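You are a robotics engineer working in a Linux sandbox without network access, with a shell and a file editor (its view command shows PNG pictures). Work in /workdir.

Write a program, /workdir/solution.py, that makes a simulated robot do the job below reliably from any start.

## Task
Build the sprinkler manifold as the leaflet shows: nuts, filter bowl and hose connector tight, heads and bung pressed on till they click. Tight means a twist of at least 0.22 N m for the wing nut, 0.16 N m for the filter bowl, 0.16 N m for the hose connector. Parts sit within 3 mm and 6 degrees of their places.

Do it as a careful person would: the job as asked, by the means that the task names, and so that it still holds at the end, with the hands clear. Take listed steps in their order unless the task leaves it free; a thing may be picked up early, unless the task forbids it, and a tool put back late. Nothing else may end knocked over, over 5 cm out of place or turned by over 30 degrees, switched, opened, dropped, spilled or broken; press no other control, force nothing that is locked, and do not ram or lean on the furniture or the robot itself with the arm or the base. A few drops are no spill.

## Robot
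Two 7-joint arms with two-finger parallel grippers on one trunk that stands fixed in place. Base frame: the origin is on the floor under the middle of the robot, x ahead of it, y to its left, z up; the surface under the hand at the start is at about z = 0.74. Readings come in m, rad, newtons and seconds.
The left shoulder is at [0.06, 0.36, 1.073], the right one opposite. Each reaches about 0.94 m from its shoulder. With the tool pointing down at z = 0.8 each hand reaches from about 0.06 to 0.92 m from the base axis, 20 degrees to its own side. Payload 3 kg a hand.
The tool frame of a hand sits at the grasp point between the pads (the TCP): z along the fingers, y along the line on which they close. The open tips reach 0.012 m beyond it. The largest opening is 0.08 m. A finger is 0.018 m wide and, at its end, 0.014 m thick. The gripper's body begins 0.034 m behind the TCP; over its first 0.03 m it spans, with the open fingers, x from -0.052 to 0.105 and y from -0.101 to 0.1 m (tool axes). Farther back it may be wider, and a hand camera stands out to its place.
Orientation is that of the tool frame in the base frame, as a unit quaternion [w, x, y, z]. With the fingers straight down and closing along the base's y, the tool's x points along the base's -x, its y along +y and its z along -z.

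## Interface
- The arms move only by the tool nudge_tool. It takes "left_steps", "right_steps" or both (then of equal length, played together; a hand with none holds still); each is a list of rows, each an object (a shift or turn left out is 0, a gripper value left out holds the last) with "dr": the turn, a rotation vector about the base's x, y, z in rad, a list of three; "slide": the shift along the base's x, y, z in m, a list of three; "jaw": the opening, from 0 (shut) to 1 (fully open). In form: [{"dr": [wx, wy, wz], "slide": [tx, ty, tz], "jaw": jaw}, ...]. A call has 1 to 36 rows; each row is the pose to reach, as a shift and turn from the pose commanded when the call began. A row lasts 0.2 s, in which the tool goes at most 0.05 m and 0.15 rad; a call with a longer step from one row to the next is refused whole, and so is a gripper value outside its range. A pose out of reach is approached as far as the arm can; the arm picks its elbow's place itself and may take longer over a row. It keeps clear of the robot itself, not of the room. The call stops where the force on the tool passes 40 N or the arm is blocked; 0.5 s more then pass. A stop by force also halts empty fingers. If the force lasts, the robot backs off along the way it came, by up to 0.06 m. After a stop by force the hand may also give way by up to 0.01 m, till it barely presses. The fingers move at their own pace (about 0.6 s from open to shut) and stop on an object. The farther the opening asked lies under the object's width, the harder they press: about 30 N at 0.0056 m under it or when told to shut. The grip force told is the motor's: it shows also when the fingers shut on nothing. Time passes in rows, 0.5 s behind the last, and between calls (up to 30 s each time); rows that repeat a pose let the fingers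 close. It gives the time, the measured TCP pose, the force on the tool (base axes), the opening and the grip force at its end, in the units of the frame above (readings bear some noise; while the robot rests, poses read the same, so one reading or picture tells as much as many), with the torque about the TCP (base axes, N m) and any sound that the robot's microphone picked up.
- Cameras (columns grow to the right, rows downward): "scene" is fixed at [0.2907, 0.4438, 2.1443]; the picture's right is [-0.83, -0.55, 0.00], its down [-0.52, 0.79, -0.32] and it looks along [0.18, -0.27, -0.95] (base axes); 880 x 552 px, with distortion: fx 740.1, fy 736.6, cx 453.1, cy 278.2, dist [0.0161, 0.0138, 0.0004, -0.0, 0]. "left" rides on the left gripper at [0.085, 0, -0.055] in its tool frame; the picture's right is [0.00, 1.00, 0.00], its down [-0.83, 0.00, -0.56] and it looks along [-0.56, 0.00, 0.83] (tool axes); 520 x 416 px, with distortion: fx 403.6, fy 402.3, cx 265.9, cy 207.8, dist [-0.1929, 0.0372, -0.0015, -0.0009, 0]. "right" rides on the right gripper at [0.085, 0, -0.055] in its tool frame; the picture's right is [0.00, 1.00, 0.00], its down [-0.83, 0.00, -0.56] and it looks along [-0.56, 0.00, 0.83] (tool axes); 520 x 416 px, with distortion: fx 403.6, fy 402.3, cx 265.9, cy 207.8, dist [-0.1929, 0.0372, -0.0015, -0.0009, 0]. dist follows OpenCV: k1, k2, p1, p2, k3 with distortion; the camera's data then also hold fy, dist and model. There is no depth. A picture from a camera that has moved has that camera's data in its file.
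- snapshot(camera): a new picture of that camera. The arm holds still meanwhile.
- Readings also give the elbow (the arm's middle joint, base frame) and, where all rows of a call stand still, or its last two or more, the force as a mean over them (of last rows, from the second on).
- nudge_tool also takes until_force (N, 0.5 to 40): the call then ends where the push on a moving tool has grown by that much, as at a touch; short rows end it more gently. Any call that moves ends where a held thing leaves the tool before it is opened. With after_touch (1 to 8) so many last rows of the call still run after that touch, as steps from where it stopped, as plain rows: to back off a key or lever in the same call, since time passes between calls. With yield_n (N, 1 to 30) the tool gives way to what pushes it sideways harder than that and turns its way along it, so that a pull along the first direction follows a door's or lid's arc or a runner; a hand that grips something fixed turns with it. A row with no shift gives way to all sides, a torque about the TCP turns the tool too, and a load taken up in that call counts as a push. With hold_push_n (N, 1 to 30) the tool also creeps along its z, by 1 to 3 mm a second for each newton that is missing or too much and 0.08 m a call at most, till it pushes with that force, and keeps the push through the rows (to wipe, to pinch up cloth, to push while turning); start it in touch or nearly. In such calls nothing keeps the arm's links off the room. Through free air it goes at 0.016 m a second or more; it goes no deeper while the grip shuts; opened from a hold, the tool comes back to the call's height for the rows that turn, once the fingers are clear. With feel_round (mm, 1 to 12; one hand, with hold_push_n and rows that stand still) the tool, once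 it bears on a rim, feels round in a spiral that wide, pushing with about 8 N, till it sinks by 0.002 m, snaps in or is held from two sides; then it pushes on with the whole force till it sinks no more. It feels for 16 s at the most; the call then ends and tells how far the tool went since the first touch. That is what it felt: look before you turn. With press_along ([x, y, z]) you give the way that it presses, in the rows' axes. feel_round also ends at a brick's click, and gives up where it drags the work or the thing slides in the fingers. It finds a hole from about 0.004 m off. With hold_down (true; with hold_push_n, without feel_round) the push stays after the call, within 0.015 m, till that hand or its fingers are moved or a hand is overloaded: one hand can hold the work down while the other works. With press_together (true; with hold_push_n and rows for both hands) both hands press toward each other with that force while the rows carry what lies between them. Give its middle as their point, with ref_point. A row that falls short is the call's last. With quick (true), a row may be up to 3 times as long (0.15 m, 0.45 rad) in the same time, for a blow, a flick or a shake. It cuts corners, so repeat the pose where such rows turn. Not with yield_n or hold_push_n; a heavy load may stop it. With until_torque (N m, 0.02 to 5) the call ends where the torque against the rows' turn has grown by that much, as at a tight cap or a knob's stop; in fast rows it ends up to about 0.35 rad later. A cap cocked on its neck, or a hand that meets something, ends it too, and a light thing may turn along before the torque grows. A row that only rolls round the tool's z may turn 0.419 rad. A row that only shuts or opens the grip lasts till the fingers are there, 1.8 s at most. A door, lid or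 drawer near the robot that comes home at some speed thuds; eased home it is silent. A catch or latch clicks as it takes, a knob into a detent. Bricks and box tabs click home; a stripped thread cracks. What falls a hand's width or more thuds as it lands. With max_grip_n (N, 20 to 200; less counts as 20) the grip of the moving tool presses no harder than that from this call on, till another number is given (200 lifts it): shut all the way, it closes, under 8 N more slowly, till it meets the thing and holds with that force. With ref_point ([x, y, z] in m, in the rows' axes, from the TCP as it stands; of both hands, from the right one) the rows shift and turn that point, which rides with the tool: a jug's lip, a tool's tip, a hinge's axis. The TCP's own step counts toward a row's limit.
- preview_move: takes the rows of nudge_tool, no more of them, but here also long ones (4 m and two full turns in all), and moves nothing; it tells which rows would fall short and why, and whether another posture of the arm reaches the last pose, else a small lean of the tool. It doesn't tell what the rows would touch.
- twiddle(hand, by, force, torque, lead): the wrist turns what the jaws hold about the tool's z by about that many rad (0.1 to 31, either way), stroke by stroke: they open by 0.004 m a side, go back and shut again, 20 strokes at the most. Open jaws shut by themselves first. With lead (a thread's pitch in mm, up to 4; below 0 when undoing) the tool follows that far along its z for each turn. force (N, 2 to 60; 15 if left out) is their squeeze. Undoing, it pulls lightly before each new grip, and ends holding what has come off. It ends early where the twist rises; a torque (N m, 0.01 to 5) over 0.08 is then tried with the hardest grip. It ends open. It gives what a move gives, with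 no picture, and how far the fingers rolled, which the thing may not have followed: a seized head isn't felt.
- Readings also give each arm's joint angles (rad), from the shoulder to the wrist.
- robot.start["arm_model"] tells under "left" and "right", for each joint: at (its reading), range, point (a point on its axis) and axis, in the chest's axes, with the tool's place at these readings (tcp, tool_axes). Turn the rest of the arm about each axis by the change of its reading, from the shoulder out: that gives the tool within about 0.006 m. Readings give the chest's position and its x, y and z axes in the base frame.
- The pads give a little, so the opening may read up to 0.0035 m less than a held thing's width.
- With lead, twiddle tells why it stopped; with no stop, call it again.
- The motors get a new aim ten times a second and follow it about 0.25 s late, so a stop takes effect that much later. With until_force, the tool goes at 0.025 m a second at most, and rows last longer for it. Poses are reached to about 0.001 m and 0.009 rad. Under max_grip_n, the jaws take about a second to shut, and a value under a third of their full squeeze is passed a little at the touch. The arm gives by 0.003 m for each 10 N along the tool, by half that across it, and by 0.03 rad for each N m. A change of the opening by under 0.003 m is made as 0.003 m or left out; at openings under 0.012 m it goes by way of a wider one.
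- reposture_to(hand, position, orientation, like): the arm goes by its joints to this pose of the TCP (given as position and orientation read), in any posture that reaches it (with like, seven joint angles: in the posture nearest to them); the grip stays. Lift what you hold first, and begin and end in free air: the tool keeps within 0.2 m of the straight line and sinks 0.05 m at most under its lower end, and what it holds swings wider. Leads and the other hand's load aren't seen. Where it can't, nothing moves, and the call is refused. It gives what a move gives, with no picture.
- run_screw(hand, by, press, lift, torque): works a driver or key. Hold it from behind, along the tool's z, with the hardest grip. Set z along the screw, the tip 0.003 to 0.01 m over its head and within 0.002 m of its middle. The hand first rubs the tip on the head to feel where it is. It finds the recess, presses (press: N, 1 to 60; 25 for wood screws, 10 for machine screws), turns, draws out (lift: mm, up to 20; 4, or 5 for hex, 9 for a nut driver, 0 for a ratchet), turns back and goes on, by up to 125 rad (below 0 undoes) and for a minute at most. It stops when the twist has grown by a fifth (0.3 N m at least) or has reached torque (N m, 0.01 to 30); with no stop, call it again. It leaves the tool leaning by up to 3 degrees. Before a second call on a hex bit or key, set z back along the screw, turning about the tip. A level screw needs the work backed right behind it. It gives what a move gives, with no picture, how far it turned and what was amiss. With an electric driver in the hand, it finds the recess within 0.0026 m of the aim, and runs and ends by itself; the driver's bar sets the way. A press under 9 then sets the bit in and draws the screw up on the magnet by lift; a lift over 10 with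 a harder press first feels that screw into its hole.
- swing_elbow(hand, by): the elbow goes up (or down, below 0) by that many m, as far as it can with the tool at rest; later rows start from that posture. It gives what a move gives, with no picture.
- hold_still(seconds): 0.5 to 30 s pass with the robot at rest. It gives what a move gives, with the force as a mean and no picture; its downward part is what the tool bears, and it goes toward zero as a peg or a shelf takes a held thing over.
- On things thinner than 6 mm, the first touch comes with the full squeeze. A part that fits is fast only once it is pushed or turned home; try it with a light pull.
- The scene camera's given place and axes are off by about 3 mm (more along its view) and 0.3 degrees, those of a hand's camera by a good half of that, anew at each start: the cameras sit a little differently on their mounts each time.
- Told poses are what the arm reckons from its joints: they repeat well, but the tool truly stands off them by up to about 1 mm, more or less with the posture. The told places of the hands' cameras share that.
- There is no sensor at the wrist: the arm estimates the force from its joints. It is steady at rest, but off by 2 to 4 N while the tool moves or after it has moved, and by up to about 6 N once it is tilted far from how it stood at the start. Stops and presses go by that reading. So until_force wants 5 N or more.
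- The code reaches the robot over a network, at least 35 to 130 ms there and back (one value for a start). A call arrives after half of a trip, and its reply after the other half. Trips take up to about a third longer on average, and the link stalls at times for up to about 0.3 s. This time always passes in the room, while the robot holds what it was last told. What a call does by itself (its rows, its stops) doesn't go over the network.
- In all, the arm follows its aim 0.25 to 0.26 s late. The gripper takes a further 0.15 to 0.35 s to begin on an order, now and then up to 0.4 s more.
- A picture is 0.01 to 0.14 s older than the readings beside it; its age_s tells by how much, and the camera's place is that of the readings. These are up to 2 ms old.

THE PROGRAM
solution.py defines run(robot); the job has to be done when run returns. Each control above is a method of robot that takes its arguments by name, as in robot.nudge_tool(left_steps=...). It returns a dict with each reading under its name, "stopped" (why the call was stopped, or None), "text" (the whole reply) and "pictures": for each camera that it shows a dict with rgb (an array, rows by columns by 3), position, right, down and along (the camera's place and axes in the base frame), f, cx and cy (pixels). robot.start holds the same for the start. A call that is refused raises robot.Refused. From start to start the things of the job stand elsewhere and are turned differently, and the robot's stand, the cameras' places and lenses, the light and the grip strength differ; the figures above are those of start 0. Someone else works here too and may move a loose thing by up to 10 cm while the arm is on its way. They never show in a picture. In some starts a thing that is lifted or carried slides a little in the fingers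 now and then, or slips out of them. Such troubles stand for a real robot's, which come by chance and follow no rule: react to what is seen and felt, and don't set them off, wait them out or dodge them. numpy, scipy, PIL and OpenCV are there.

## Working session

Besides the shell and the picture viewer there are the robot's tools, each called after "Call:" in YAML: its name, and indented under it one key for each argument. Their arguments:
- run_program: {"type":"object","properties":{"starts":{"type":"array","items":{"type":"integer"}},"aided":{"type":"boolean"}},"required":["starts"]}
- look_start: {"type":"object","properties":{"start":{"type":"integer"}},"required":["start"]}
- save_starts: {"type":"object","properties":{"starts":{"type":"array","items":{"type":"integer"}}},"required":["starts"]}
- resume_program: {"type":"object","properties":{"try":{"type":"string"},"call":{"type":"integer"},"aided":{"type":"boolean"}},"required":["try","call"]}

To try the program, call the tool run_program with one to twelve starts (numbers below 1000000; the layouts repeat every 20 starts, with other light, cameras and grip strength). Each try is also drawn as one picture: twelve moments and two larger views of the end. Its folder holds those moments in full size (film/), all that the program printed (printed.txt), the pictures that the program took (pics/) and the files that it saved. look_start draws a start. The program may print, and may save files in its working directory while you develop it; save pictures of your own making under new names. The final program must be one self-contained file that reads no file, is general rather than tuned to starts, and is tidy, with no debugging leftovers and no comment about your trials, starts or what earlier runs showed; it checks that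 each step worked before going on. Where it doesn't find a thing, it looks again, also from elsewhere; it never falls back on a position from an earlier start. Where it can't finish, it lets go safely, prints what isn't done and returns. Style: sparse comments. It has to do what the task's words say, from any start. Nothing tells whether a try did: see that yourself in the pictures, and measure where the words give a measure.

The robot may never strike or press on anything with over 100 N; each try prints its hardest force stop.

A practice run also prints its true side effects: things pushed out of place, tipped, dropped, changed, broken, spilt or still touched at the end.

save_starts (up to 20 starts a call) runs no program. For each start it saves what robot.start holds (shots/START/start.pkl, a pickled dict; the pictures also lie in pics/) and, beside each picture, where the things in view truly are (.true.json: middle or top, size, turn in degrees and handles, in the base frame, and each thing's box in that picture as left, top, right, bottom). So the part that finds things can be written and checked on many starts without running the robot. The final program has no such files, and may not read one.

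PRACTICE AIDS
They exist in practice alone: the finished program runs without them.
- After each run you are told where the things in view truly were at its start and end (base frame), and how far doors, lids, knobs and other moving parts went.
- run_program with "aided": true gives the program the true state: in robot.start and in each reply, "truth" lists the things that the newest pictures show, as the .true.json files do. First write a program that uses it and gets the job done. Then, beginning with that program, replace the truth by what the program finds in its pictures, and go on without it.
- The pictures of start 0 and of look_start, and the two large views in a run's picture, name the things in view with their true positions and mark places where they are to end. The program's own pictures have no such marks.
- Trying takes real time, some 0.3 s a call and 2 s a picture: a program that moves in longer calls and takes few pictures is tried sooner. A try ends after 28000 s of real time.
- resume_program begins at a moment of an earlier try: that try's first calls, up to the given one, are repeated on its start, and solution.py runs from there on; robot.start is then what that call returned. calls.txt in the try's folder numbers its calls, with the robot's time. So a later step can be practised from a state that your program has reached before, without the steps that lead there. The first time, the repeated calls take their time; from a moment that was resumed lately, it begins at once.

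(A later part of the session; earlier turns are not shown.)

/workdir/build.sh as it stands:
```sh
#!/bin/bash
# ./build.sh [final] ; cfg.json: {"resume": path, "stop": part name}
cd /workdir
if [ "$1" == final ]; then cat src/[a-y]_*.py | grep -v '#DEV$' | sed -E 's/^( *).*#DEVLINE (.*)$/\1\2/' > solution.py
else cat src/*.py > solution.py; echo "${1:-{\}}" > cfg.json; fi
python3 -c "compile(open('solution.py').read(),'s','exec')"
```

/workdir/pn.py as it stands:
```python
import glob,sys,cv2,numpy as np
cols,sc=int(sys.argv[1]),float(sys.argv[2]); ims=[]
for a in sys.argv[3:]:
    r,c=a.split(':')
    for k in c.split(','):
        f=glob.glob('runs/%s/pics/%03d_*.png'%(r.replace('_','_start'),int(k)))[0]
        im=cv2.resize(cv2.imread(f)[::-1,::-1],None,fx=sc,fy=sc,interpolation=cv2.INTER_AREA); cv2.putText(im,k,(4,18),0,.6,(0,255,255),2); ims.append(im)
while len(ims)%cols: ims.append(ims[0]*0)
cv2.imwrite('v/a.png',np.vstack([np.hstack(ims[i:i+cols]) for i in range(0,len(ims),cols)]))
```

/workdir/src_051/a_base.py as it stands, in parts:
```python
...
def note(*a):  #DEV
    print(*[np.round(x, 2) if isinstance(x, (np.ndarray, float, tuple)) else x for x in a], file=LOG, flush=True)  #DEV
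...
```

Call:
resume_program:
  try: "051_start168"
  call: 38

```text
start 168: the program ran to its end; ended at 106 s after 0 calls; force stops 0; side effects: herb line pipe is still touched; picture: runs/054_start168/film.png
truly, at the start (base frame, m): manifold pipe middle [0.546, 0.039, 0.775], turned -94.0 degrees; rubber grommet middle [0.532, -0.165, 0.763], turned -89.0 degrees; long riser middle [0.707, -0.267, 0.818], turned -94.0 degrees; rubber grommet middle [0.618, -0.414, 0.763], turned 152.0 degrees; short riser middle [0.475, -0.318, 0.792], turned 6.0 degrees; rubber grommet middle [0.632, -0.258, 0.763], turned -103.0 degrees; medium riser middle [0.712, -0.207, 0.808], turned -94.0 degrees; filter screen middle [0.534, 0.31, 0.779], turned -54.0 degrees; wing nut middle [0.721, 0.37, 0.759], turned -43.0 degrees; wing nut middle [0.735, 0.303, 0.759], turned -95.0 degrees; red sprinkler head middle [0.494, -0.21, 0.765], turned 27.0 degrees; green sprinkler head middle [0.669, -0.412, 0.765], turned 50.0 degrees; blue sprinkler head middle [0.501, -0.398, 0.765], turned -109.0 degrees; filter bowl middle [0.795, 0.396, 0.773], turned 95.0 degrees; hose connector middle [0.627, 0.436, 0.768], turned -149.0 degrees; flushing bung middle [0.547, 0.413, 0.765], turned 148.0 degrees
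truly, at the end (base frame, m): manifold pipe middle [0.546, 0.039, 0.775], turned -94.0 degrees; short riser middle [0.475, -0.318, 0.792], turned 6.0 degrees; medium riser middle [0.712, -0.207, 0.808], turned -94.0 degrees; filter screen middle [0.534, 0.31, 0.779], turned -54.0 degrees; wing nut middle [0.721, 0.37, 0.759], turned -43.0 degrees; wing nut middle [0.735, 0.303, 0.759], turned -95.0 degrees; filter bowl middle [0.795, 0.396, 0.773], turned 95.0 degrees; hose connector middle [0.627, 0.436, 0.768], turned -149.0 degrees; flushing bung middle [0.547, 0.413, 0.765], turned 148.0 degrees; mounting slab middle [0.693, 0.03, 0.775], turned -94.0 degrees; manifold work board middle [0.783, 0.024, 0.746], turned -94.0 degrees; riser block middle [0.707, -0.267, 0.764], turned -94.0 degrees; manifold leaflet middle [0.966, 0.011, 0.885], turned -94.0 degrees
['t: 106.0', 'right_position: [0.5612, 0.0593, 0.797]', 'right_orientation: [0.002, 0.036, 0.999, 0.002]', 'right_force: [-0.6, 1.0, -0.5]', 'right_mean force: [-0.54, 1.06, -0.6]', 'right_ft_torque: [-0.16, -0.03, -0.12]', 'right_opening: 0.0335', 'right_gripper_force: 31.2', 'right_joint angles: [0.747, 0.705, -0.052, 1.791, 0.058, 0.642, 0.733]', 'right_elbow: [0.259, -0.1809, 1.26]', "right joints allow a turn about the tool's z of: [1.745, -4.887]"]
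```

View /workdir/v/a.png

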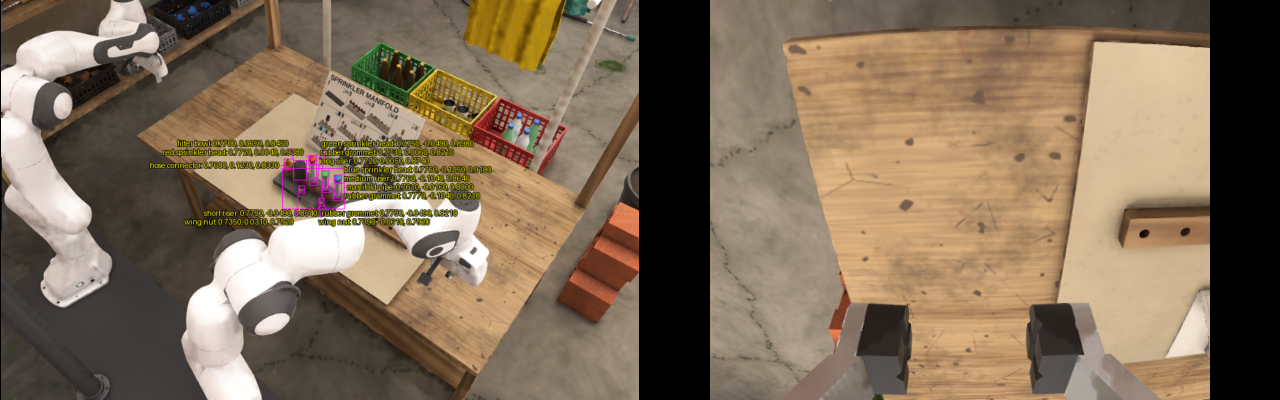

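```bash
cd /workdir && ./build.sh final
```

```text
(no output)
```

```bash
cd /workdir && ./build.sh final && awk 'length>120' solution.py; python3 und.py | grep -v "unused local"; grep -c "DEV\|note(\|open(\|pickle\|truth" solution.py; cp solution.py old/final_055.py
```

```text
unused globals {'run'}
stored never read set() methods unused set()
read never stored {'mean', '__dict__', 'place', 'width', 'stance', 'arm', 'point'}
0
```

Call:
run_program:
  starts: [172,173,174,175,176,177,178,179,180,181,183,191]

```text
start 172: the program ran to its end; ended at 1839 s after 816 calls; force stops 0; side effects: none; picture: runs/055_start172/film.png
truly, at the start (base frame, m): manifold pipe middle [0.636, 0.039, 0.775], turned 99.0 degrees; rubber grommet middle [0.723, -0.261, 0.763], turned 155.0 degrees; long riser middle [0.835, -0.304, 0.818], turned -89.0 degrees; rubber grommet middle [0.631, -0.204, 0.763], turned -65.0 degrees; short riser middle [0.795, -0.309, 0.792], turned 106.0 degrees; rubber grommet middle [0.805, -0.454, 0.763], turned 0.0 degrees; medium riser middle [0.834, -0.244, 0.808], turned -89.0 degrees; filter screen middle [0.665, 0.266, 0.779], turned -70.0 degrees; wing nut middle [0.845, 0.398, 0.759], turned -122.0 degrees; wing nut middle [0.656, 0.344, 0.759], turned 12.0 degrees; red sprinkler head middle [0.908, -0.386, 0.765], turned 109.0 degrees; green sprinkler head middle [0.665, -0.419, 0.765], turned -64.0 degrees; blue sprinkler head middle [0.745, -0.357, 0.765], turned 75.0 degrees; filter bowl middle [0.905, 0.369, 0.773], turned -127.0 degrees; hose connector middle [0.784, 0.264, 0.768], turned -5.0 degrees; flushing bung middle [0.768, 0.347, 0.765], turned -145.0 degrees
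truly, at the end (base frame, m): manifold pipe middle [0.78, -0.011, 0.8], turned -89.0 degrees; rubber grommet middle [0.793, -0.045, 0.821], turned 172.0 degrees; long riser middle [0.793, 0.01, 0.874], turned -58.0 degrees; rubber grommet middle [0.795, -0.1, 0.821], turned -31.0 degrees; short riser middle [0.793, -0.046, 0.854], turned 120.0 degrees; rubber grommet middle [0.792, 0.01, 0.821], turned -4.0 degrees; medium riser middle [0.795, -0.1, 0.864], turned -120.0 degrees; wing nut middle [0.755, 0.035, 0.792], turned -102.0 degrees; wing nut middle [0.757, -0.057, 0.792], turned 67.0 degrees; red sprinkler head middle [0.793, 0.01, 0.938], turned 154.0 degrees; green sprinkler head middle [0.793, -0.046, 0.898], turned -168.0 degrees; blue sprinkler head middle [0.795, -0.1, 0.918], turned 90.0 degrees; filter bowl middle [0.79, 0.07, 0.845], turned -52.0 degrees; hose connector middle [0.789, 0.128, 0.833], turned 119.0 degrees; flushing bung middle [0.796, -0.15, 0.822], turned 171.0 degrees
Trouble: the right wing nut slipped out of the hand
Trouble: the filter bowl slipped out of the hand

start 173: the program ran to its end; ended at 1697 s after 761 calls; force stops 0; side effects: none; picture: runs/055_start173/film.png
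truly, at the start (base frame, m): manifold pipe middle [0.616, 0.134, 0.775], turned -87.0 degrees; rubber grommet middle [0.672, -0.364, 0.763], turned -151.0 degrees; long riser middle [0.807, -0.196, 0.818], turned -85.0 degrees; rubber grommet middle [0.699, -0.227, 0.763], turned 72.0 degrees; short riser middle [0.793, -0.099, 0.792], turned -79.0 degrees; rubber grommet middle [0.703, -0.292, 0.763], turned 2.0 degrees; medium riser middle [0.801, -0.136, 0.808], turned -85.0 degrees; filter screen middle [0.625, 0.477, 0.779], turned 155.0 degrees; wing nut middle [0.755, 0.292, 0.759], turned -172.0 degrees; wing nut middle [0.578, 0.454, 0.759], turned -5.0 degrees; red sprinkler head middle [0.654, -0.103, 0.765], turned -178.0 degrees; green sprinkler head middle [0.624, -0.274, 0.765], turned -167.0 degrees; blue sprinkler head middle [0.728, -0.123, 0.765], turned -67.0 degrees; filter bowl middle [0.705, 0.386, 0.773], turned -5.0 degrees; hose connector middle [0.68, 0.319, 0.768], turned 5.0 degrees; flushing bung middle [0.745, 0.464, 0.765], turned 100.0 degrees
truly, at the end (base frame, m): manifold pipe middle [0.731, 0.093, 0.8], turned -84.0 degrees; rubber grommet middle [0.742, 0.116, 0.821], turned -174.0 degrees; long riser middle [0.742, 0.116, 0.874], turned -72.0 degrees; rubber grommet middle [0.753, 0.006, 0.821], turned 126.0 degrees; short riser middle [0.746, 0.061, 0.854], turned 24.0 degrees; rubber grommet middle [0.747, 0.061, 0.821], turned -83.0 degrees; medium riser middle [0.753, 0.006, 0.864], turned -101.0 degrees; wing nut middle [0.703, 0.137, 0.792], turned -89.0 degrees; wing nut middle [0.712, 0.046, 0.792], turned -112.0 degrees; red sprinkler head middle [0.742, 0.116, 0.938], turned -163.0 degrees; green sprinkler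 head middle [0.746, 0.061, 0.898], turned 58.0 degrees; blue sprinkler head middle [0.753, 0.006, 0.918], turned -68.0 degrees; filter bowl middle [0.735, 0.175, 0.845], turned 67.0 degrees; hose connector middle [0.729, 0.233, 0.833], turned 124.0 degrees; flushing bung middle [0.757, -0.044, 0.822], turned 161.0 degrees
Trouble: the fingers did not find the right wing nut's wings

start 174: the program ran to its end; ended at 1635 s after 728 calls; force stops 0; side effects: none; picture: runs/055_start174/film.png
truly, at the start (base frame, m): manifold pipe middle [0.653, 0.045, 0.775], turned 87.0 degrees; rubber grommet middle [0.602, -0.326, 0.763], turned 68.0 degrees; long riser middle [0.831, -0.253, 0.818], turned -91.0 degrees; rubber grommet middle [0.658, -0.322, 0.763], turned -89.0 degrees; short riser middle [0.879, -0.382, 0.792], turned 113.0 degrees; rubber grommet middle [0.657, -0.379, 0.763], turned -60.0 degrees; medium riser middle [0.833, -0.193, 0.808], turned -91.0 degrees; filter screen middle [0.622, 0.339, 0.779], turned -46.0 degrees; wing nut middle [0.656, 0.426, 0.759], turned -3.0 degrees; wing nut middle [0.697, 0.248, 0.759], turned -79.0 degrees; red sprinkler head middle [0.688, -0.263, 0.765], turned 86.0 degrees; green sprinkler head middle [0.676, -0.193, 0.765], turned -70.0 degrees; blue sprinkler head middle [0.607, -0.163, 0.765], turned 168.0 degrees; filter bowl middle [0.65, 0.267, 0.773], turned 179.0 degrees; hose connector middle [0.813, 0.293, 0.768], turned 168.0 degrees; flushing bung middle [0.878, 0.408, 0.765], turned -51.0 degrees
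truly, at the end (base frame, m): manifold pipe middle [0.79, 0.043, 0.8], turned -91.0 degrees; rubber grommet middle [0.803, 0.064, 0.821], turned -18.0 degrees; long riser middle [0.803, 0.064, 0.874], turned -121.0 degrees; rubber grommet middle [0.802, -0.046, 0.821], turned 159.0 degrees; short riser middle [0.801, 0.009, 0.854], turned 142.0 degrees; rubber grommet middle [0.802, 0.009, 0.821], turned -174.0 degrees; medium riser middle [0.802, -0.046, 0.864], turned -105.0 degrees; wing nut middle [0.767, 0.09, 0.792], turned -122.0 degrees; wing nut middle [0.766, -0.002, 0.792], turned 69.0 degrees; green sprinkler head middle [0.801, 0.009, 0.898], turned -175.0 degrees; blue sprinkler head middle [0.802, -0.046, 0.918], turned -42.0 degrees; filter bowl middle [0.803, 0.124, 0.845], turned 120.0 degrees; hose connector middle [0.804, 0.182, 0.833], turned 139.0 degrees; flushing bung middle [0.801, -0.096, 0.822], turned -71.0 degrees

start 175: the program ran to its end; ended at 1831 s after 820 calls; force stops 0; side effects: none; picture: runs/055_start175/film.png
truly, at the start (base frame, m): manifold pipe middle [0.649, 0.114, 0.775], turned -90.0 degrees; rubber grommet middle [0.769, -0.312, 0.763], turned -70.0 degrees; long riser middle [0.83, -0.181, 0.818], turned -90.0 degrees; rubber grommet middle [0.617, -0.309, 0.763], turned -91.0 degrees; short riser middle [0.598, -0.163, 0.792], turned 93.0 degrees; rubber grommet middle [0.843, -0.298, 0.763], turned 22.0 degrees; medium riser middle [0.83, -0.121, 0.808], turned -90.0 degrees; filter screen middle [0.722, 0.489, 0.779], turned -109.0 degrees; wing nut middle [0.718, 0.141, 0.759], turned -97.0 degrees; wing nut middle [0.649, 0.465, 0.759], turned -55.0 degrees; red sprinkler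 head middle [0.919, -0.274, 0.765], turned -13.0 degrees; green sprinkler head middle [0.779, -0.086, 0.765], turned 92.0 degrees; blue sprinkler head middle [0.608, -0.261, 0.765], turned 79.0 degrees; filter bowl middle [0.782, 0.481, 0.773], turned 19.0 degrees; hose connector middle [0.792, 0.356, 0.768], turned -41.0 degrees; flushing bung middle [0.668, 0.521, 0.765], turned 147.0 degrees
truly, at the end (base frame, m): manifold pipe middle [0.784, 0.113, 0.8], turned -90.0 degrees; rubber grommet middle [0.797, 0.079, 0.821], turned -128.0 degrees; long riser middle [0.797, 0.135, 0.874], turned -15.0 degrees; rubber grommet middle [0.796, 0.024, 0.821], turned -145.0 degrees; short riser middle [0.797, 0.079, 0.854], turned 121.0 degrees; rubber grommet middle [0.797, 0.135, 0.821], turned -35.0 degrees; medium riser middle [0.796, 0.024, 0.864], turned -120.0 degrees; wing nut middle [0.76, 0.069, 0.792], turned -116.0 degrees; red sprinkler head middle [0.797, 0.135, 0.938], turned -13.0 degrees; green sprinkler head middle [0.797, 0.079, 0.898], turned 17.0 degrees; blue sprinkler head middle [0.796, 0.023, 0.918], turned 94.0 degrees; flushing bung middle [0.796, -0.026, 0.822], turned -138.0 degrees

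start 176: the program ran to its end; ended at 1727 s after 746 calls; force stops 0; side effects: none; picture: runs/055_start176/film.png
truly, at the start (base frame, m): manifold pipe middle [0.521, 0.153, 0.775], turned -86.0 degrees; rubber grommet middle [0.614, -0.057, 0.763], turned -81.0 degrees; long riser middle [0.721, -0.129, 0.818], turned -86.0 degrees; rubber grommet middle [0.68, -0.285, 0.763], turned 81.0 degrees; short riser middle [0.514, -0.129, 0.792], turned 146.0 degrees; rubber grommet middle [0.502, -0.183, 0.763], turned 54.0 degrees; medium riser middle [0.718, -0.069, 0.808], turned -86.0 degrees; filter screen middle [0.724, 0.535, 0.779], turned -73.0 degrees; wing nut middle [0.675, 0.583, 0.759], turned 37.0 degrees; wing nut middle [0.591, 0.402, 0.759], turned 150.0 degrees; red sprinkler head middle [0.635, -0.234, 0.765], turned -139.0 degrees; green sprinkler head middle [0.759, -0.261, 0.765], turned 171.0 degrees; blue sprinkler head middle [0.799, -0.211, 0.765], turned -137.0 degrees; filter bowl middle [0.471, 0.512, 0.773], turned -44.0 degrees; hose connector middle [0.669, 0.386, 0.768], turned 138.0 degrees; flushing bung middle [0.512, 0.413, 0.765], turned -100.0 degrees
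truly, at the end (base frame, m): manifold pipe middle [0.652, 0.16, 0.8], turned -87.0 degrees; rubber grommet middle [0.669, 0.071, 0.821], turned -121.0 degrees; long riser middle [0.664, 0.183, 0.874], turned 2.0 degrees; rubber grommet middle [0.664, 0.183, 0.821], turned 2.0 degrees; short riser middle [0.666, 0.126, 0.854], turned 179.0 degrees; rubber grommet middle [0.667, 0.127, 0.821], turned 83.0 degrees; medium riser middle [0.669, 0.071, 0.864], turned -104.0 degrees; wing nut middle [0.631, 0.115, 0.792], turned -119.0 degrees; wing nut middle [0.626, 0.207, 0.792], turned 84.0 degrees; red sprinkler head middle [0.664, 0.183, 0.938], turned 40.0 degrees; green sprinkler head middle [0.666, 0.126, 0.898], turned -158.0 degrees; blue sprinkler head middle [0.669, 0.071, 0.918], turned -122.0 degrees; filter bowl middle [0.66, 0.242, 0.845], turned -5.0 degrees; hose connector middle [0.657, 0.3, 0.833], turned -12.0 degrees; flushing bung middle [0.672, 0.022, 0.822], turned -130.0 degrees
Trouble: the pipe slipped out of the hand

start 177: the program ran to its end; ended at 2059 s after 908 calls; force stops 0; side effects: none; picture: runs/055_start177/film.png
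truly, at the start (base frame, m): manifold pipe middle [0.671, -0.071, 0.775], turned -95.0 degrees; rubber grommet middle [0.7, -0.281, 0.763], turned -119.0 degrees; long riser middle [0.825, -0.381, 0.818], turned -95.0 degrees; rubber grommet middle [0.753, -0.356, 0.763], turned 178.0 degrees; short riser middle [0.864, -0.497, 0.792], turned -27.0 degrees; rubber grommet middle [0.647, -0.356, 0.763], turned -116.0 degrees; medium riser middle [0.831, -0.321, 0.808], turned -95.0 degrees; filter screen middle [0.811, 0.12, 0.779], turned 47.0 degrees; wing nut middle [0.717, 0.141, 0.759], turned -65.0 degrees; wing nut middle [0.67, 0.157, 0.759], turned 123.0 degrees; red sprinkler head middle [0.623, -0.517, 0.765], turned 22.0 degrees; green sprinkler head middle [0.763, -0.516, 0.765], turned 148.0 degrees; blue sprinkler head middle [0.695, -0.388, 0.765], turned 74.0 degrees; filter bowl middle [0.847, 0.32, 0.773], turned 7.0 degrees; hose connector middle [0.782, 0.334, 0.768], turned -45.0 degrees; flushing bung middle [0.664, 0.247, 0.765], turned 78.0 degrees
truly, at the end (base frame, m): manifold pipe middle [0.805, -0.084, 0.8], turned -95.0 degrees; rubber grommet middle [0.814, -0.119, 0.821], turned -83.0 degrees; long riser middle [0.819, -0.064, 0.874], turned -108.0 degrees; rubber grommet middle [0.819, -0.064, 0.821], turned -93.0 degrees; short riser middle [0.815, -0.119, 0.854], turned 0.0 degrees; rubber grommet middle [0.81, -0.174, 0.821], turned -68.0 degrees; medium riser middle [0.81, -0.174, 0.864], turned -124.0 degrees; wing nut middle [0.777, -0.126, 0.792], turned -110.0 degrees; wing nut middle [0.785, -0.035, 0.792], turned -114.0 degrees; red sprinkler head middle [0.819, -0.064, 0.938], turned -128.0 degrees; green sprinkler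 head middle [0.815, -0.119, 0.898], turned -166.0 degrees; blue sprinkler head middle [0.81, -0.174, 0.918], turned 90.0 degrees; filter bowl middle [0.824, -0.004, 0.845], turned -8.0 degrees; hose connector middle [0.829, 0.053, 0.833], turned 30.0 degrees; flushing bung middle [0.805, -0.224, 0.822], turned 108.0 degrees
Trouble: the filter bowl slipped out of the hand
Trouble: the filter bowl slipped out of the hand
Trouble: the long riser slipped out of the hand

start 178: the program ran to its end; ended at 1552 s after 598 calls; force stops 0; side effects: none; picture: runs/055_start178/film.png
truly, at the start (base frame, m): manifold pipe middle [0.574, 0.127, 0.775], turned 96.0 degrees; rubber grommet middle [0.685, -0.122, 0.763], turned -17.0 degrees; long riser middle [0.767, -0.186, 0.818], turned -88.0 degrees; rubber grommet middle [0.618, -0.154, 0.763], turned -137.0 degrees; short riser middle [0.778, -0.285, 0.792], turned -100.0 degrees; rubber grommet middle [0.549, -0.194, 0.763], turned 171.0 degrees; medium riser middle [0.765, -0.126, 0.808], turned -88.0 degrees; filter screen middle [0.72, 0.423, 0.779], turned -114.0 degrees; wing nut middle [0.706, 0.337, 0.759], turned -98.0 degrees; wing nut middle [0.548, 0.352, 0.759], turned -178.0 degrees; red sprinkler head middle [0.803, -0.329, 0.765], turned 42.0 degrees; green sprinkler head middle [0.841, -0.263, 0.765], turned 85.0 degrees; blue sprinkler head middle [0.571, -0.335, 0.765], turned -93.0 degrees; filter bowl middle [0.582, 0.443, 0.773], turned 14.0 degrees; hose connector middle [0.716, 0.491, 0.768], turned -168.0 degrees; flushing bung middle [0.798, 0.507, 0.765], turned 62.0 degrees
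truly, at the end (base frame, m): manifold pipe middle [0.709, 0.106, 0.8], turned -88.0 degrees; rubber grommet middle [0.685, -0.122, 0.763], turned -17.0 degrees; long riser middle [0.767, -0.186, 0.818], turned -88.0 degrees; rubber grommet middle [0.618, -0.154, 0.763], turned -137.0 degrees; short riser middle [0.778, -0.285, 0.792], turned -100.0 degrees; rubber grommet middle [0.549, -0.194, 0.763], turned 171.0 degrees; medium riser middle [0.765, -0.126, 0.808], turned -88.0 degrees; filter screen middle [0.72, 0.423, 0.779], turned -114.0 degrees; wing nut middle [0.684, 0.152, 0.792], turned -98.0 degrees; red sprinkler head middle [0.803, -0.329, 0.765], turned 42.0 degrees; green sprinkler head middle [0.841, -0.263, 0.765], turned 85.0 degrees; blue sprinkler head middle [0.571, -0.335, 0.765], turned -93.0 degrees; filter bowl middle [0.582, 0.443, 0.773], turned 14.0 degrees; hose connector middle [0.716, 0.491, 0.768], turned -168.0 degrees; flushing bung middle [0.798, 0.507, 0.765], turned 62.0 degrees
Trouble: the right wing nut is not where it was
Trouble: the right wing nut was not found
Trouble: the right wing nut was not found
Trouble: the right wing nut was not found
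Trouble: the right wing nut was not found
Trouble: the right wing nut was not found
Trouble: the right wing nut was not found
Trouble: the right wing nut was not found
Trouble: the right wing nut was not found
Trouble: the right wing nut was not found
Trouble: the right wing nut was not found
Trouble: the right wing nut was not found
Trouble: the right wing nut was not found
Trouble: the right wing nut was not found
Not done: right wing nut, filter screen, filter bowl, bung, hose connector, short riser's grommet, medium riser's grommet, long riser's grommet, short riser, medium riser, long riser, green head, blue head, red head

start 179: the program ran to its end; ended at 1633 s after 754 calls; force stops 0; side effects: none; picture: runs/055_start179/film.png
truly, at the start (base frame, m): manifold pipe middle [0.519, 0.035, 0.775], turned -89.0 degrees; rubber grommet middle [0.556, -0.373, 0.763], turned -95.0 degrees; long riser middle [0.708, -0.255, 0.818], turned -89.0 degrees; rubber grommet middle [0.643, -0.329, 0.763], turned -172.0 degrees; short riser middle [0.645, -0.244, 0.792], turned -155.0 degrees; rubber grommet middle [0.554, -0.17, 0.763], turned -151.0 degrees; medium riser middle [0.707, -0.195, 0.808], turned -89.0 degrees; filter screen middle [0.482, 0.365, 0.779], turned -28.0 degrees; wing nut middle [0.733, 0.44, 0.759], turned 17.0 degrees; wing nut middle [0.493, 0.3, 0.759], turned 164.0 degrees; red sprinkler head middle [0.735, -0.384, 0.765], turned -174.0 degrees; green sprinkler head middle [0.504, -0.347, 0.765], turned 74.0 degrees; blue sprinkler head middle [0.495, -0.186, 0.765], turned 176.0 degrees; filter bowl middle [0.622, 0.327, 0.773], turned -143.0 degrees; hose connector middle [0.62, 0.421, 0.768], turned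 86.0 degrees; flushing bung middle [0.525, 0.246, 0.765], turned 5.0 degrees
truly, at the end (base frame, m): manifold pipe middle [0.654, 0.037, 0.8], turned -88.0 degrees; rubber grommet middle [0.666, 0.059, 0.821], turned -155.0 degrees; long riser middle [0.666, 0.058, 0.874], turned -60.0 degrees; rubber grommet middle [0.669, -0.051, 0.821], turned -158.0 degrees; short riser middle [0.668, 0.003, 0.854], turned -157.0 degrees; rubber grommet middle [0.668, 0.003, 0.821], turned -142.0 degrees; medium riser middle [0.668, -0.051, 0.864], turned -106.0 degrees; wing nut middle [0.629, 0.084, 0.792], turned -102.0 degrees; wing nut middle [0.631, -0.008, 0.792], turned 66.0 degrees; red sprinkler head middle [0.666, 0.058, 0.938], turned -144.0 degrees; green sprinkler head middle [0.668, 0.003, 0.898], turned 135.0 degrees; blue sprinkler head middle [0.668, -0.051, 0.918], turned -168.0 degrees; filter bowl middle [0.664, 0.118, 0.845], turned 57.0 degrees; hose connector middle [0.663, 0.176, 0.833], turned -178.0 degrees; flushing bung middle [0.67, -0.101, 0.822], turned -24.0 degrees
Trouble: the long riser slipped out of the hand

start 180: the program ran to its end; ended at 1756 s after 767 calls; force stops 0; side effects: none; picture: runs/055_start180/film.png
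truly, at the start (base frame, m): manifold pipe middle [0.53, 0.013, 0.775], turned -96.0 degrees; rubber grommet middle [0.487, -0.171, 0.763], turned 161.0 degrees; long riser middle [0.679, -0.3, 0.818], turned -96.0 degrees; rubber grommet middle [0.53, -0.242, 0.763], turned -159.0 degrees; short riser middle [0.745, -0.403, 0.762], turned 50.0 degrees; rubber grommet middle [0.451, -0.335, 0.763], turned -150.0 degrees; medium riser middle [0.686, -0.24, 0.808], turned -96.0 degrees; filter screen middle [0.518, 0.237, 0.779], turned 4.0 degrees; wing nut middle [0.564, 0.304, 0.759], turned -125.0 degrees; wing nut middle [0.555, 0.368, 0.759], turned -53.0 degrees; red sprinkler head middle [0.598, -0.25, 0.765], turned -165.0 degrees; green sprinkler head middle [0.541, -0.177, 0.765], turned 154.0 degrees; blue sprinkler head middle [0.584, -0.091, 0.765], turned -14.0 degrees; filter bowl middle [0.687, 0.37, 0.773], turned -179.0 degrees; hose connector middle [0.754, 0.35, 0.768], turned 78.0 degrees; flushing bung middle [0.842, 0.352, 0.765], turned 54.0 degrees
truly, at the end (base frame, m): manifold pipe middle [0.664, -0.001, 0.8], turned -96.0 degrees; rubber grommet middle [0.667, -0.091, 0.821], turned 143.0 degrees; long riser middle [0.679, 0.018, 0.874], turned -67.0 degrees; rubber grommet middle [0.672, -0.037, 0.821], turned -157.0 degrees; short riser middle [0.672, -0.037, 0.854], turned -76.0 degrees; rubber grommet middle [0.679, 0.018, 0.821], turned -45.0 degrees; medium riser middle [0.666, -0.091, 0.864], turned -111.0 degrees; wing nut middle [0.635, -0.044, 0.792], turned 61.0 degrees; wing nut middle [0.645, 0.048, 0.792], turned -112.0 degrees; red sprinkler head middle [0.679, 0.018, 0.938], turned -150.0 degrees; green sprinkler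 head middle [0.672, -0.037, 0.898], turned 168.0 degrees; blue sprinkler head middle [0.666, -0.091, 0.918], turned -19.0 degrees; filter bowl middle [0.685, 0.078, 0.845], turned 62.0 degrees; hose connector middle [0.691, 0.135, 0.833], turned 32.0 degrees; flushing bung middle [0.661, -0.141, 0.822], turned 9.0 degrees

start 181: the program ran to its end; ended at 1821 s after 795 calls; force stops 0; side effects: none; picture: runs/055_start181/film.png
truly, at the start (base frame, m): manifold pipe middle [0.636, 0.055, 0.775], turned -95.0 degrees; rubber grommet middle [0.635, -0.311, 0.763], turned 27.0 degrees; long riser middle [0.794, -0.252, 0.818], turned -95.0 degrees; rubber grommet middle [0.721, -0.339, 0.763], turned 71.0 degrees; short riser middle [0.653, -0.361, 0.792], turned -56.0 degrees; rubber grommet middle [0.589, -0.358, 0.763], turned -22.0 degrees; medium riser middle [0.798, -0.193, 0.808], turned -95.0 degrees; filter screen middle [0.698, 0.373, 0.779], turned -52.0 degrees; wing nut middle [0.708, 0.322, 0.759], turned 70.0 degrees; wing nut middle [0.852, 0.427, 0.759], turned 63.0 degrees; red sprinkler head middle [0.571, -0.157, 0.765], turned 77.0 degrees; green sprinkler head middle [0.571, -0.235, 0.765], turned 148.0 degrees; blue sprinkler head middle [0.569, -0.294, 0.765], turned 141.0 degrees; filter bowl middle [0.811, 0.358, 0.773], turned -37.0 degrees; hose connector middle [0.788, 0.299, 0.768], turned -2.0 degrees; flushing bung middle [0.634, 0.248, 0.765], turned 3.0 degrees
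truly, at the end (base frame, m): manifold pipe middle [0.769, 0.044, 0.8], turned -94.0 degrees; rubber grommet middle [0.775, -0.045, 0.821], turned 110.0 degrees; long riser middle [0.783, 0.065, 0.874], turned -138.0 degrees; rubber grommet middle [0.783, 0.064, 0.821], turned 83.0 degrees; short riser middle [0.779, 0.009, 0.854], turned 109.0 degrees; rubber grommet middle [0.779, 0.009, 0.821], turned -138.0 degrees; medium riser middle [0.775, -0.046, 0.864], turned -108.0 degrees; wing nut middle [0.749, 0.093, 0.792], turned -121.0 degrees; wing nut middle [0.742, 0.001, 0.792], turned 66.0 degrees; red sprinkler head middle [0.783, 0.065, 0.938], turned -57.0 degrees; green sprinkler head middle [0.779, 0.009, 0.898], turned 164.0 degrees; blue sprinkler head middle [0.775, -0.045, 0.918], turned -99.0 degrees; filter bowl middle [0.787, 0.124, 0.845], turned -111.0 degrees; hose connector middle [0.792, 0.182, 0.833], turned 76.0 degrees; flushing bung middle [0.771, -0.096, 0.822], turned -118.0 degrees

start 183: the program ran to its end; ended at 1716 s after 756 calls; force stops 0; side effects: none; picture: runs/055_start183/film.png
truly, at the start (base frame, m): manifold pipe middle [0.5, 0.001, 0.775], turned -95.0 degrees; rubber grommet middle [0.45, -0.403, 0.763], turned -4.0 degrees; long riser middle [0.655, -0.308, 0.818], turned -95.0 degrees; rubber grommet middle [0.427, -0.283, 0.763], turned -141.0 degrees; short riser middle [0.609, -0.33, 0.792], turned -18.0 degrees; rubber grommet middle [0.519, -0.45, 0.763], turned -9.0 degrees; medium riser middle [0.661, -0.249, 0.808], turned -95.0 degrees; filter screen middle [0.604, 0.317, 0.779], turned 92.0 degrees; wing nut middle [0.568, 0.244, 0.759], turned -169.0 degrees; wing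 nut middle [0.484, 0.299, 0.759], turned 69.0 degrees; red sprinkler head middle [0.595, -0.376, 0.765], turned 173.0 degrees; green sprinkler head middle [0.423, -0.357, 0.765], turned -102.0 degrees; blue sprinkler head middle [0.701, -0.443, 0.765], turned -123.0 degrees; filter bowl middle [0.698, 0.404, 0.773], turned -138.0 degrees; hose connector middle [0.527, 0.364, 0.768], turned 47.0 degrees; flushing bung middle [0.538, 0.202, 0.765], turned -119.0 degrees
truly, at the end (base frame, m): manifold pipe middle [0.633, -0.012, 0.8], turned -95.0 degrees; rubber grommet middle [0.648, 0.008, 0.821], turned 156.0 degrees; long riser middle [0.648, 0.008, 0.874], turned -66.0 degrees; rubber grommet middle [0.643, -0.047, 0.821], turned -114.0 degrees; short riser middle [0.643, -0.047, 0.854], turned -165.0 degrees; rubber grommet middle [0.638, -0.101, 0.821], turned 52.0 degrees; medium riser middle [0.638, -0.102, 0.864], turned -108.0 degrees; wing nut middle [0.606, -0.054, 0.792], turned 49.0 degrees; wing nut middle [0.614, 0.037, 0.792], turned -122.0 degrees; red sprinkler head middle [0.648, 0.008, 0.938], turned -157.0 degrees; green sprinkler head middle [0.643, -0.047, 0.898], turned -117.0 degrees; blue sprinkler head middle [0.638, -0.102, 0.918], turned -93.0 degrees; filter bowl middle [0.653, 0.068, 0.845], turned -44.0 degrees; hose connector middle [0.657, 0.126, 0.833], turned 61.0 degrees; flushing bung middle [0.634, -0.151, 0.822], turned -149.0 degrees; riser block middle [0.655, -0.309, 0.764], turned -95.0 degrees
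Trouble: the long riser's grommet slipped out of the hand

start 191: the program ran to its end; ended at 1925 s after 855 calls; force stops 0; side effects: none; picture: runs/055_start191/film.png
truly, at the start (base frame, m): manifold pipe middle [0.648, 0.014, 0.775], turned -90.0 degrees; rubber grommet middle [0.656, -0.22, 0.763], turned -90.0 degrees; long riser middle [0.831, -0.279, 0.818], turned -90.0 degrees; rubber grommet middle [0.611, -0.253, 0.763], turned -12.0 degrees; short riser middle [0.878, -0.419, 0.792], turned 2.0 degrees; rubber grommet middle [0.74, -0.201, 0.763], turned -22.0 degrees; medium riser middle [0.831, -0.219, 0.808], turned -90.0 degrees; filter screen middle [0.598, 0.313, 0.779], turned 155.0 degrees; wing nut middle [0.698, 0.211, 0.759], turned 64.0 degrees; wing nut middle [0.709, 0.37, 0.759], turned -36.0 degrees; red sprinkler head middle [0.776, -0.353, 0.765], turned 151.0 degrees; green sprinkler head middle [0.715, -0.092, 0.765], turned 90.0 degrees; blue sprinkler head middle [0.648, -0.406, 0.765], turned 162.0 degrees; filter bowl middle [0.772, 0.298, 0.774], turned -93.0 degrees; hose connector middle [0.616, 0.384, 0.768], turned -178.0 degrees; flushing bung middle [0.616, 0.253, 0.765], turned -13.0 degrees
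truly, at the end (base frame, m): manifold pipe middle [0.782, 0.015, 0.8], turned -89.0 degrees; wing nut middle [0.759, -0.031, 0.792], turned -114.0 degrees; green sprinkler head middle [0.796, -0.019, 0.898], turned -129.0 degrees
Trouble: the right wing nut slipped out of the hand
Trouble: the hose connector is not where it was
Trouble: the green head slipped out of the hand
```

```bash
cd /workdir; ls runs/055_start178/pics | grep png | sed -n 14,75p | tr '\n' ' '; python3 - <<'EOF'
import cv2
im=cv2.imread('runs/055_start178/film.png'); cv2.imwrite('v/a.png',im)
EOF
```

```text
033_left.png 036_left.png 039_left.png 041_left.png 044_left.png 048_left.png 052_left.png 059_left.png 063_left.png 065_left.png 068_left.png 072_left.png 080_left.png 082_left.png 084_left.png 089_left.png 091_left.png 101_right.png 198_right.png 202_left.png 204_left.png 206_left.png 210_left.png 218_left.png 220_left.png 225_left.png 227_left.png 230_right.png 232_right.png 235_right.png 237_right.png 240_left.png 242_left.png 245_left.png 247_left.png 249_left.png 252_right.png 254_right.png 256_right.png 259_right.png 261_right.png 264_left.png 266_left.png 268_left.png 270_left.png 274_right.png 276_right.png 278_right.png 280_right.png 282_right.png 286_left.png 288_left.png 290_left.png 292_left.png 294_left.png 298_right.png 300_right.png 302_right.png 304_right.png 307_left.png 309_left.png 312_left.png 
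```

View /workdir/v/a.png

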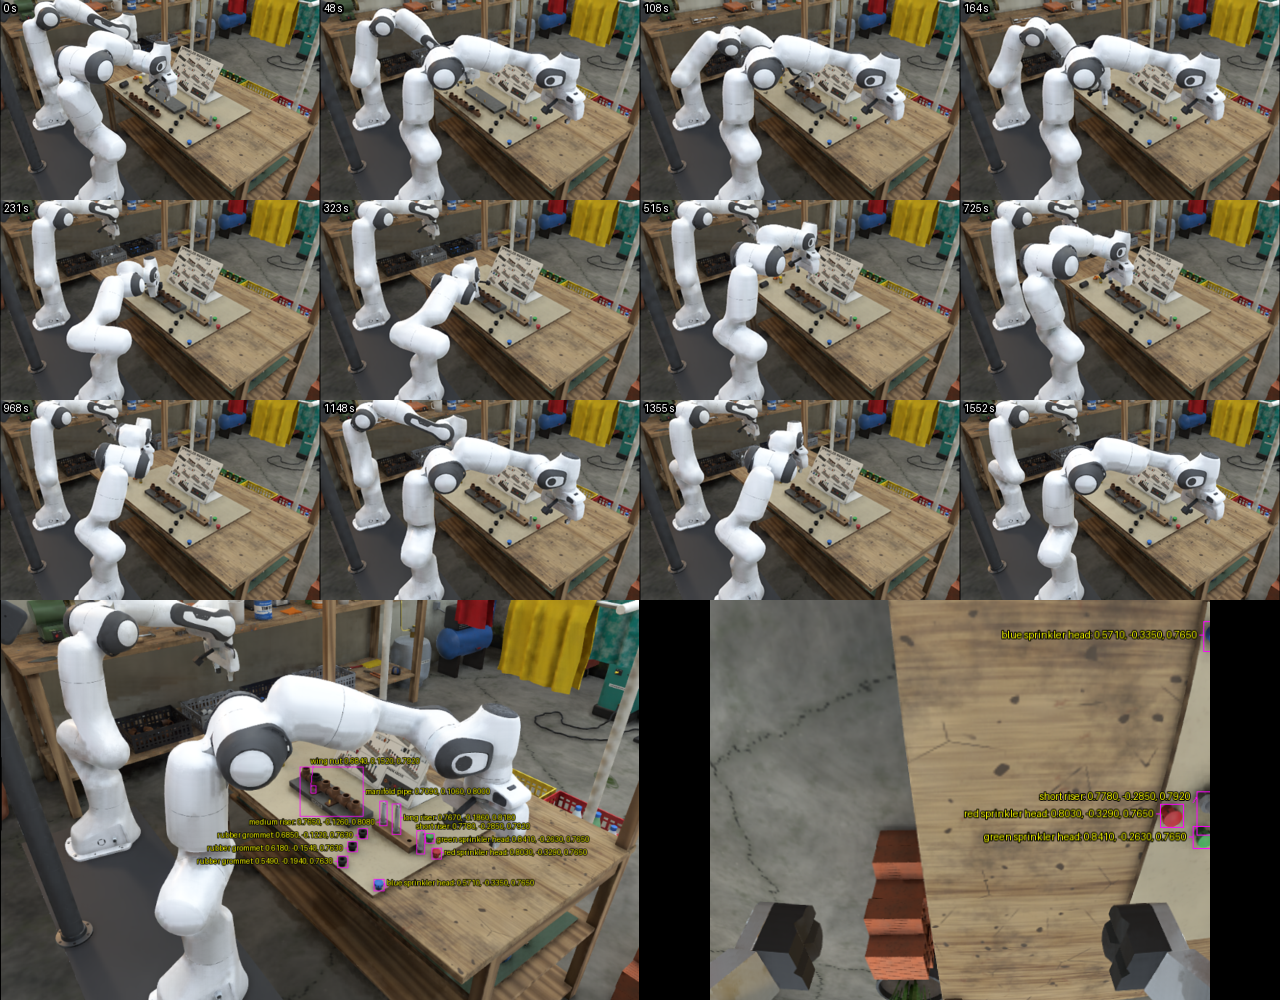

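```bash
cd /workdir && python3 pn.py 4 0.75 055_178:202,206,210,218,220,225,235,240
```

```text
(no output)
```

View /workdir/v/a.png

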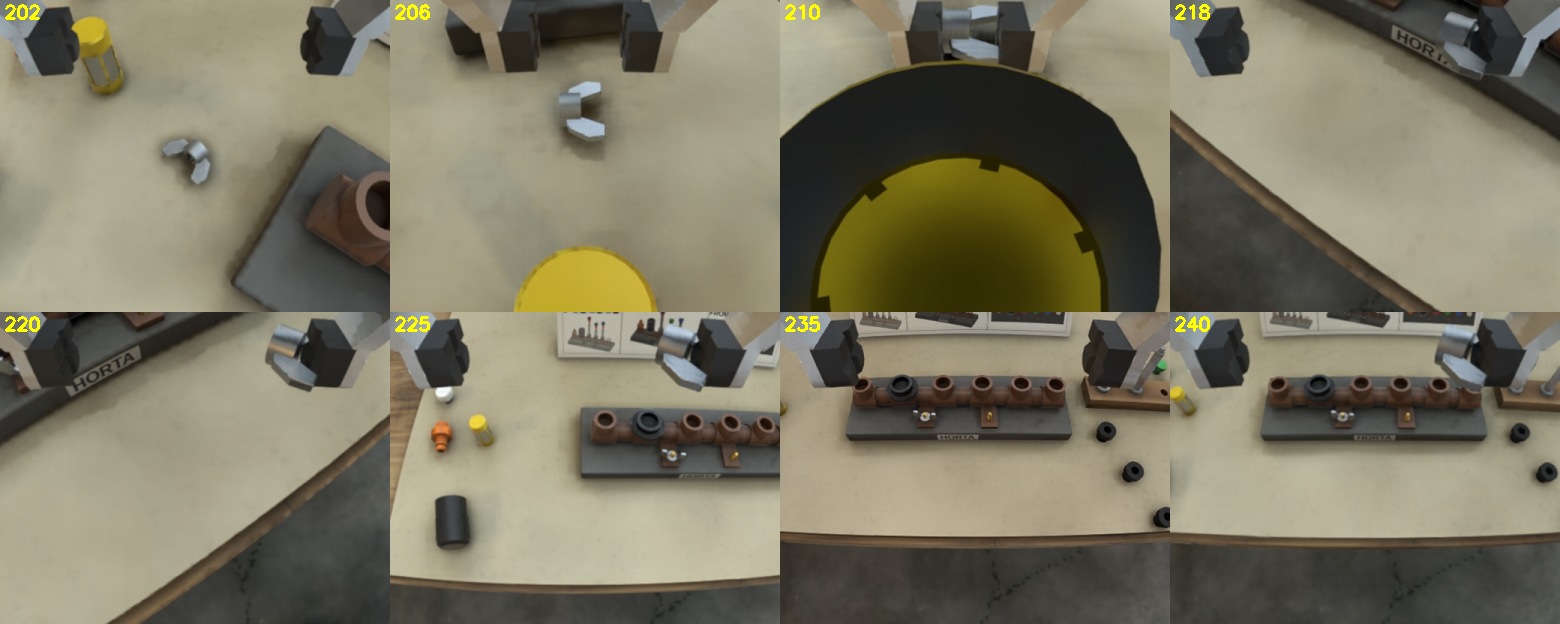

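```bash
cd /workdir && for f in runs/0[34][0-9]_*/log.txt; do awk -v f=$f '/ move /{n=($0~/wing nut/)} n && /picked/{gsub(/\[[0-9]+\]/,""); if($3<29) printf "%s:%s ", substr(f,6,3) "_" substr(f,15,3),$3; else k++; n=0} n && /not in the grip/{match($0,/\([0-9.]+ mm/); printf "%s:X%s ", substr(f,6,3) "_" substr(f,15,3),substr($0,RSTART+1,RLENGTH-4); n=0}' $f; done; echo; python3 - <<'EOF'
import cv2,numpy as np,glob
ims=[]
for k,(x,y) in ((206,(255,130)),(210,(255,70)),(220,(400,70))):
    im=cv2.imread(glob.glob('runs/055_start178/pics/%d_*.png'%k)[0])[::-1,::-1]
    ims.append(cv2.resize((255*(im[y-70:y+70,x-90:x+90]/255.)**.6).astype(np.uint8),None,fx=2.5,fy=2.5,interpolation=cv2.INTER_CUBIC))
cv2.imwrite('v/a.png',np.hstack(ims))
EOF
grep -n snapshot runs/055_start178/calls.txt | sed -n 28,36p | cut -d: -f2 | tr '\n' ';'
```

```text
037_40/:X13.0 037_41/:X13.1 037_41/:17.8 037_41/:X0.0 037_42/:X13.3 037_47/:X13.0 037_49/:17.7 037_49/:17.7 037_49/:X13.0 037_49/:17.7 037_49/:X0.0 037_51/:17.6 037_51/:X0.0 037_54/:17.9 037_54/:X6.1 037_57/:X13.7 038_60/:18.0 041_105:18.1 041_109:17.9 042_117:14.0 042_118:17.8 042_120:17.8 043_125:17.5 043_125:X12.9 043_129:17.5 043_130:17.8 043_131:X14.0 045_133:14.0 045_134:X0.0 045_138:17.8 045_139:X13.3 045_140:17.8 046_129:8.6 046_129:14.0 046_129:17.9 046_136:14.6 046_140:X8.5 046_140:17.4 046_140:27.4 049_149:18.0 
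81 190.8 s snapshot;166 377.7 s snapshot;169 389.3 s snapshot;171 393.4 s snapshot;173 398.8 s snapshot;177 403.1 s snapshot;184 420.4 s snapshot;186 424.5 s snapshot;190 429.9 s snapshot;
```

View /workdir/v/a.png

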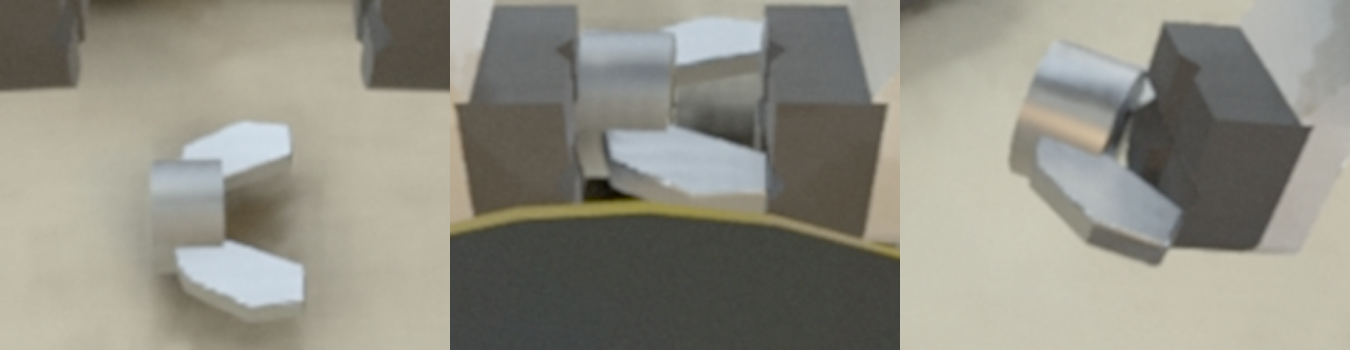

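```bash
cd /workdir && sed -n 174,184p runs/055_start178/calls.txt | tr '\n' ';'; cat > solution.py <<'EOF'
import numpy as np
from scipy.spatial.transform import Rotation
def show(tag, r):
    print(tag, r["left_position"], r["left_force"], r["left_opening"], (r["stopped"] or "")[:60], r.get("heard"))
def run(robot):
    w, x, y, z = robot.start["left_orientation"]; R = Rotation.from_quat([x, y, z, w]).as_matrix(); print(R.round(2).tolist())
    def go(tag, v, n, jaw=None, **k):
        rows = [{"slide": (np.array(v) * i / n).tolist()} for i in range(1, n + 1)]
        if jaw is not None: rows[0]["jaw"] = jaw / 80
        show(tag, robot.nudge_tool(left_steps=rows, **k))
    look = lambda: robot.snapshot(camera="left")
    show("at stop", robot.start); look()
    go("open", [0, 0, 0], 1, 26); look()
    go("up", [0, 0, 0.03], 2); look()
    go("wide", [0, 0, -0.022], 2, 50)
    go("down", [0, 0, -0.02], 16, until_force=10); look()
    go("wider", [0, 0, 0], 1, 80); look()
    go("up", [0, 0, 0.03], 2); look()
EOF
```

```text
174 399.7 s nudge_tool;175 402.0 s nudge_tool;176 403.0 s nudge_tool;177 403.1 s snapshot;178 407.8 s nudge_tool;179 411.1 s nudge_tool;180 412.3 s nudge_tool;181 413.3 s nudge_tool;182 414.3 s nudge_tool;183 420.3 s nudge_tool;184 420.4 s snapshot;
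```

Call:
resume_program:
  try: "055_start178"
  call: 179

```text
start 178: the program ran to its end; ended at 421 s after 12 calls; force stops 0; side effects: none; picture: runs/056_start178/film.png
truly, at the start (base frame, m): manifold pipe middle [0.574, 0.127, 0.775], turned 96.0 degrees; rubber grommet middle [0.685, -0.122, 0.763], turned -17.0 degrees; long riser middle [0.767, -0.186, 0.818], turned -88.0 degrees; rubber grommet middle [0.618, -0.154, 0.763], turned -137.0 degrees; short riser middle [0.778, -0.285, 0.792], turned -100.0 degrees; rubber grommet middle [0.549, -0.194, 0.763], turned 171.0 degrees; medium riser middle [0.765, -0.126, 0.808], turned -88.0 degrees; filter screen middle [0.72, 0.423, 0.779], turned -114.0 degrees; wing nut middle [0.706, 0.337, 0.759], turned -98.0 degrees; wing nut middle [0.548, 0.352, 0.759], turned -178.0 degrees; red sprinkler head middle [0.803, -0.329, 0.765], turned 42.0 degrees; green sprinkler head middle [0.841, -0.263, 0.765], turned 85.0 degrees; blue sprinkler head middle [0.571, -0.335, 0.765], turned -93.0 degrees; filter bowl middle [0.582, 0.443, 0.773], turned 14.0 degrees; hose connector middle [0.716, 0.491, 0.768], turned -168.0 degrees; flushing bung middle [0.798, 0.507, 0.765], turned 62.0 degrees
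truly, at the end (base frame, m): manifold pipe middle [0.709, 0.106, 0.8], turned -88.0 degrees; rubber grommet middle [0.685, -0.122, 0.763], turned -17.0 degrees; long riser middle [0.767, -0.186, 0.818], turned -88.0 degrees; rubber grommet middle [0.618, -0.154, 0.763], turned -137.0 degrees; short riser middle [0.778, -0.285, 0.792], turned -100.0 degrees; rubber grommet middle [0.549, -0.194, 0.763], turned 171.0 degrees; medium riser middle [0.765, -0.126, 0.808], turned -88.0 degrees; wing nut middle [0.547, 0.094, 0.759], turned -126.0 degrees; red sprinkler head middle [0.803, -0.329, 0.765], turned 42.0 degrees; green sprinkler head middle [0.841, -0.263, 0.765], turned 85.0 degrees; blue sprinkler head middle [0.571, -0.335, 0.765], turned -93.0 degrees; mounting slab middle [0.721, 0.108, 0.775], turned -88.0 degrees; manifold work board middle [0.812, 0.111, 0.746], turned -88.0 degrees; riser block middle [0.767, -0.186, 0.764], turned -88.0 degrees; manifold leaflet middle [0.995, 0.118, 0.885], turned -88.0 degrees
[[-0.04, 1.0, 0.0], [1.0, 0.04, 0.0], [-0.0, 0.0, -1.0]]
at stop [0.5701, 0.1027, 0.7657] [-0.5, -0.8, 1.5] 0.0132 stopped in row 13 (left hand): the force on the tool changed None
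open [0.5701, 0.1027, 0.7657] [-0.4, -1.3, 0.5] 0.0262  None
up [0.5694, 0.1029, 0.7953] [0.2, 1.0, -1.4] 0.0262  None
wide [0.57, 0.1031, 0.7733] [-1.1, -0.1, 0.7] 0.0502  None
down [0.57, 0.1034, 0.7652] [-0.7, 0.8, 2.6] 0.0502 stopped in row 11 (left hand): the force on the tool changed None
wider [0.5699, 0.1033, 0.7652] [-0.5, 0.1, 1.8] 0.0799  None
up [0.5688, 0.1031, 0.7948] [1.4, -1.9, -0.8] 0.0799  None
```

```bash
cd /workdir && cp old/final_055.py solution.py; cat > tp.py <<'EOF'
import cv2,numpy as np,glob,sys
F=[f for f in sorted(glob.glob(sorted(glob.glob('runs/*'))[-1]+'/pics/*.png'))][-int(sys.argv[1]):]
ims=[cv2.imread(f)[::-1,::-1][:170] for f in F]
while len(ims)%3: ims.append(ims[0]*0)
cv2.imwrite('v/a.png',np.vstack([np.hstack(ims[i:i+3]) for i in range(0,len(ims),3)]))
EOF
python3 tp.py 6
```

```text
(no output)
```

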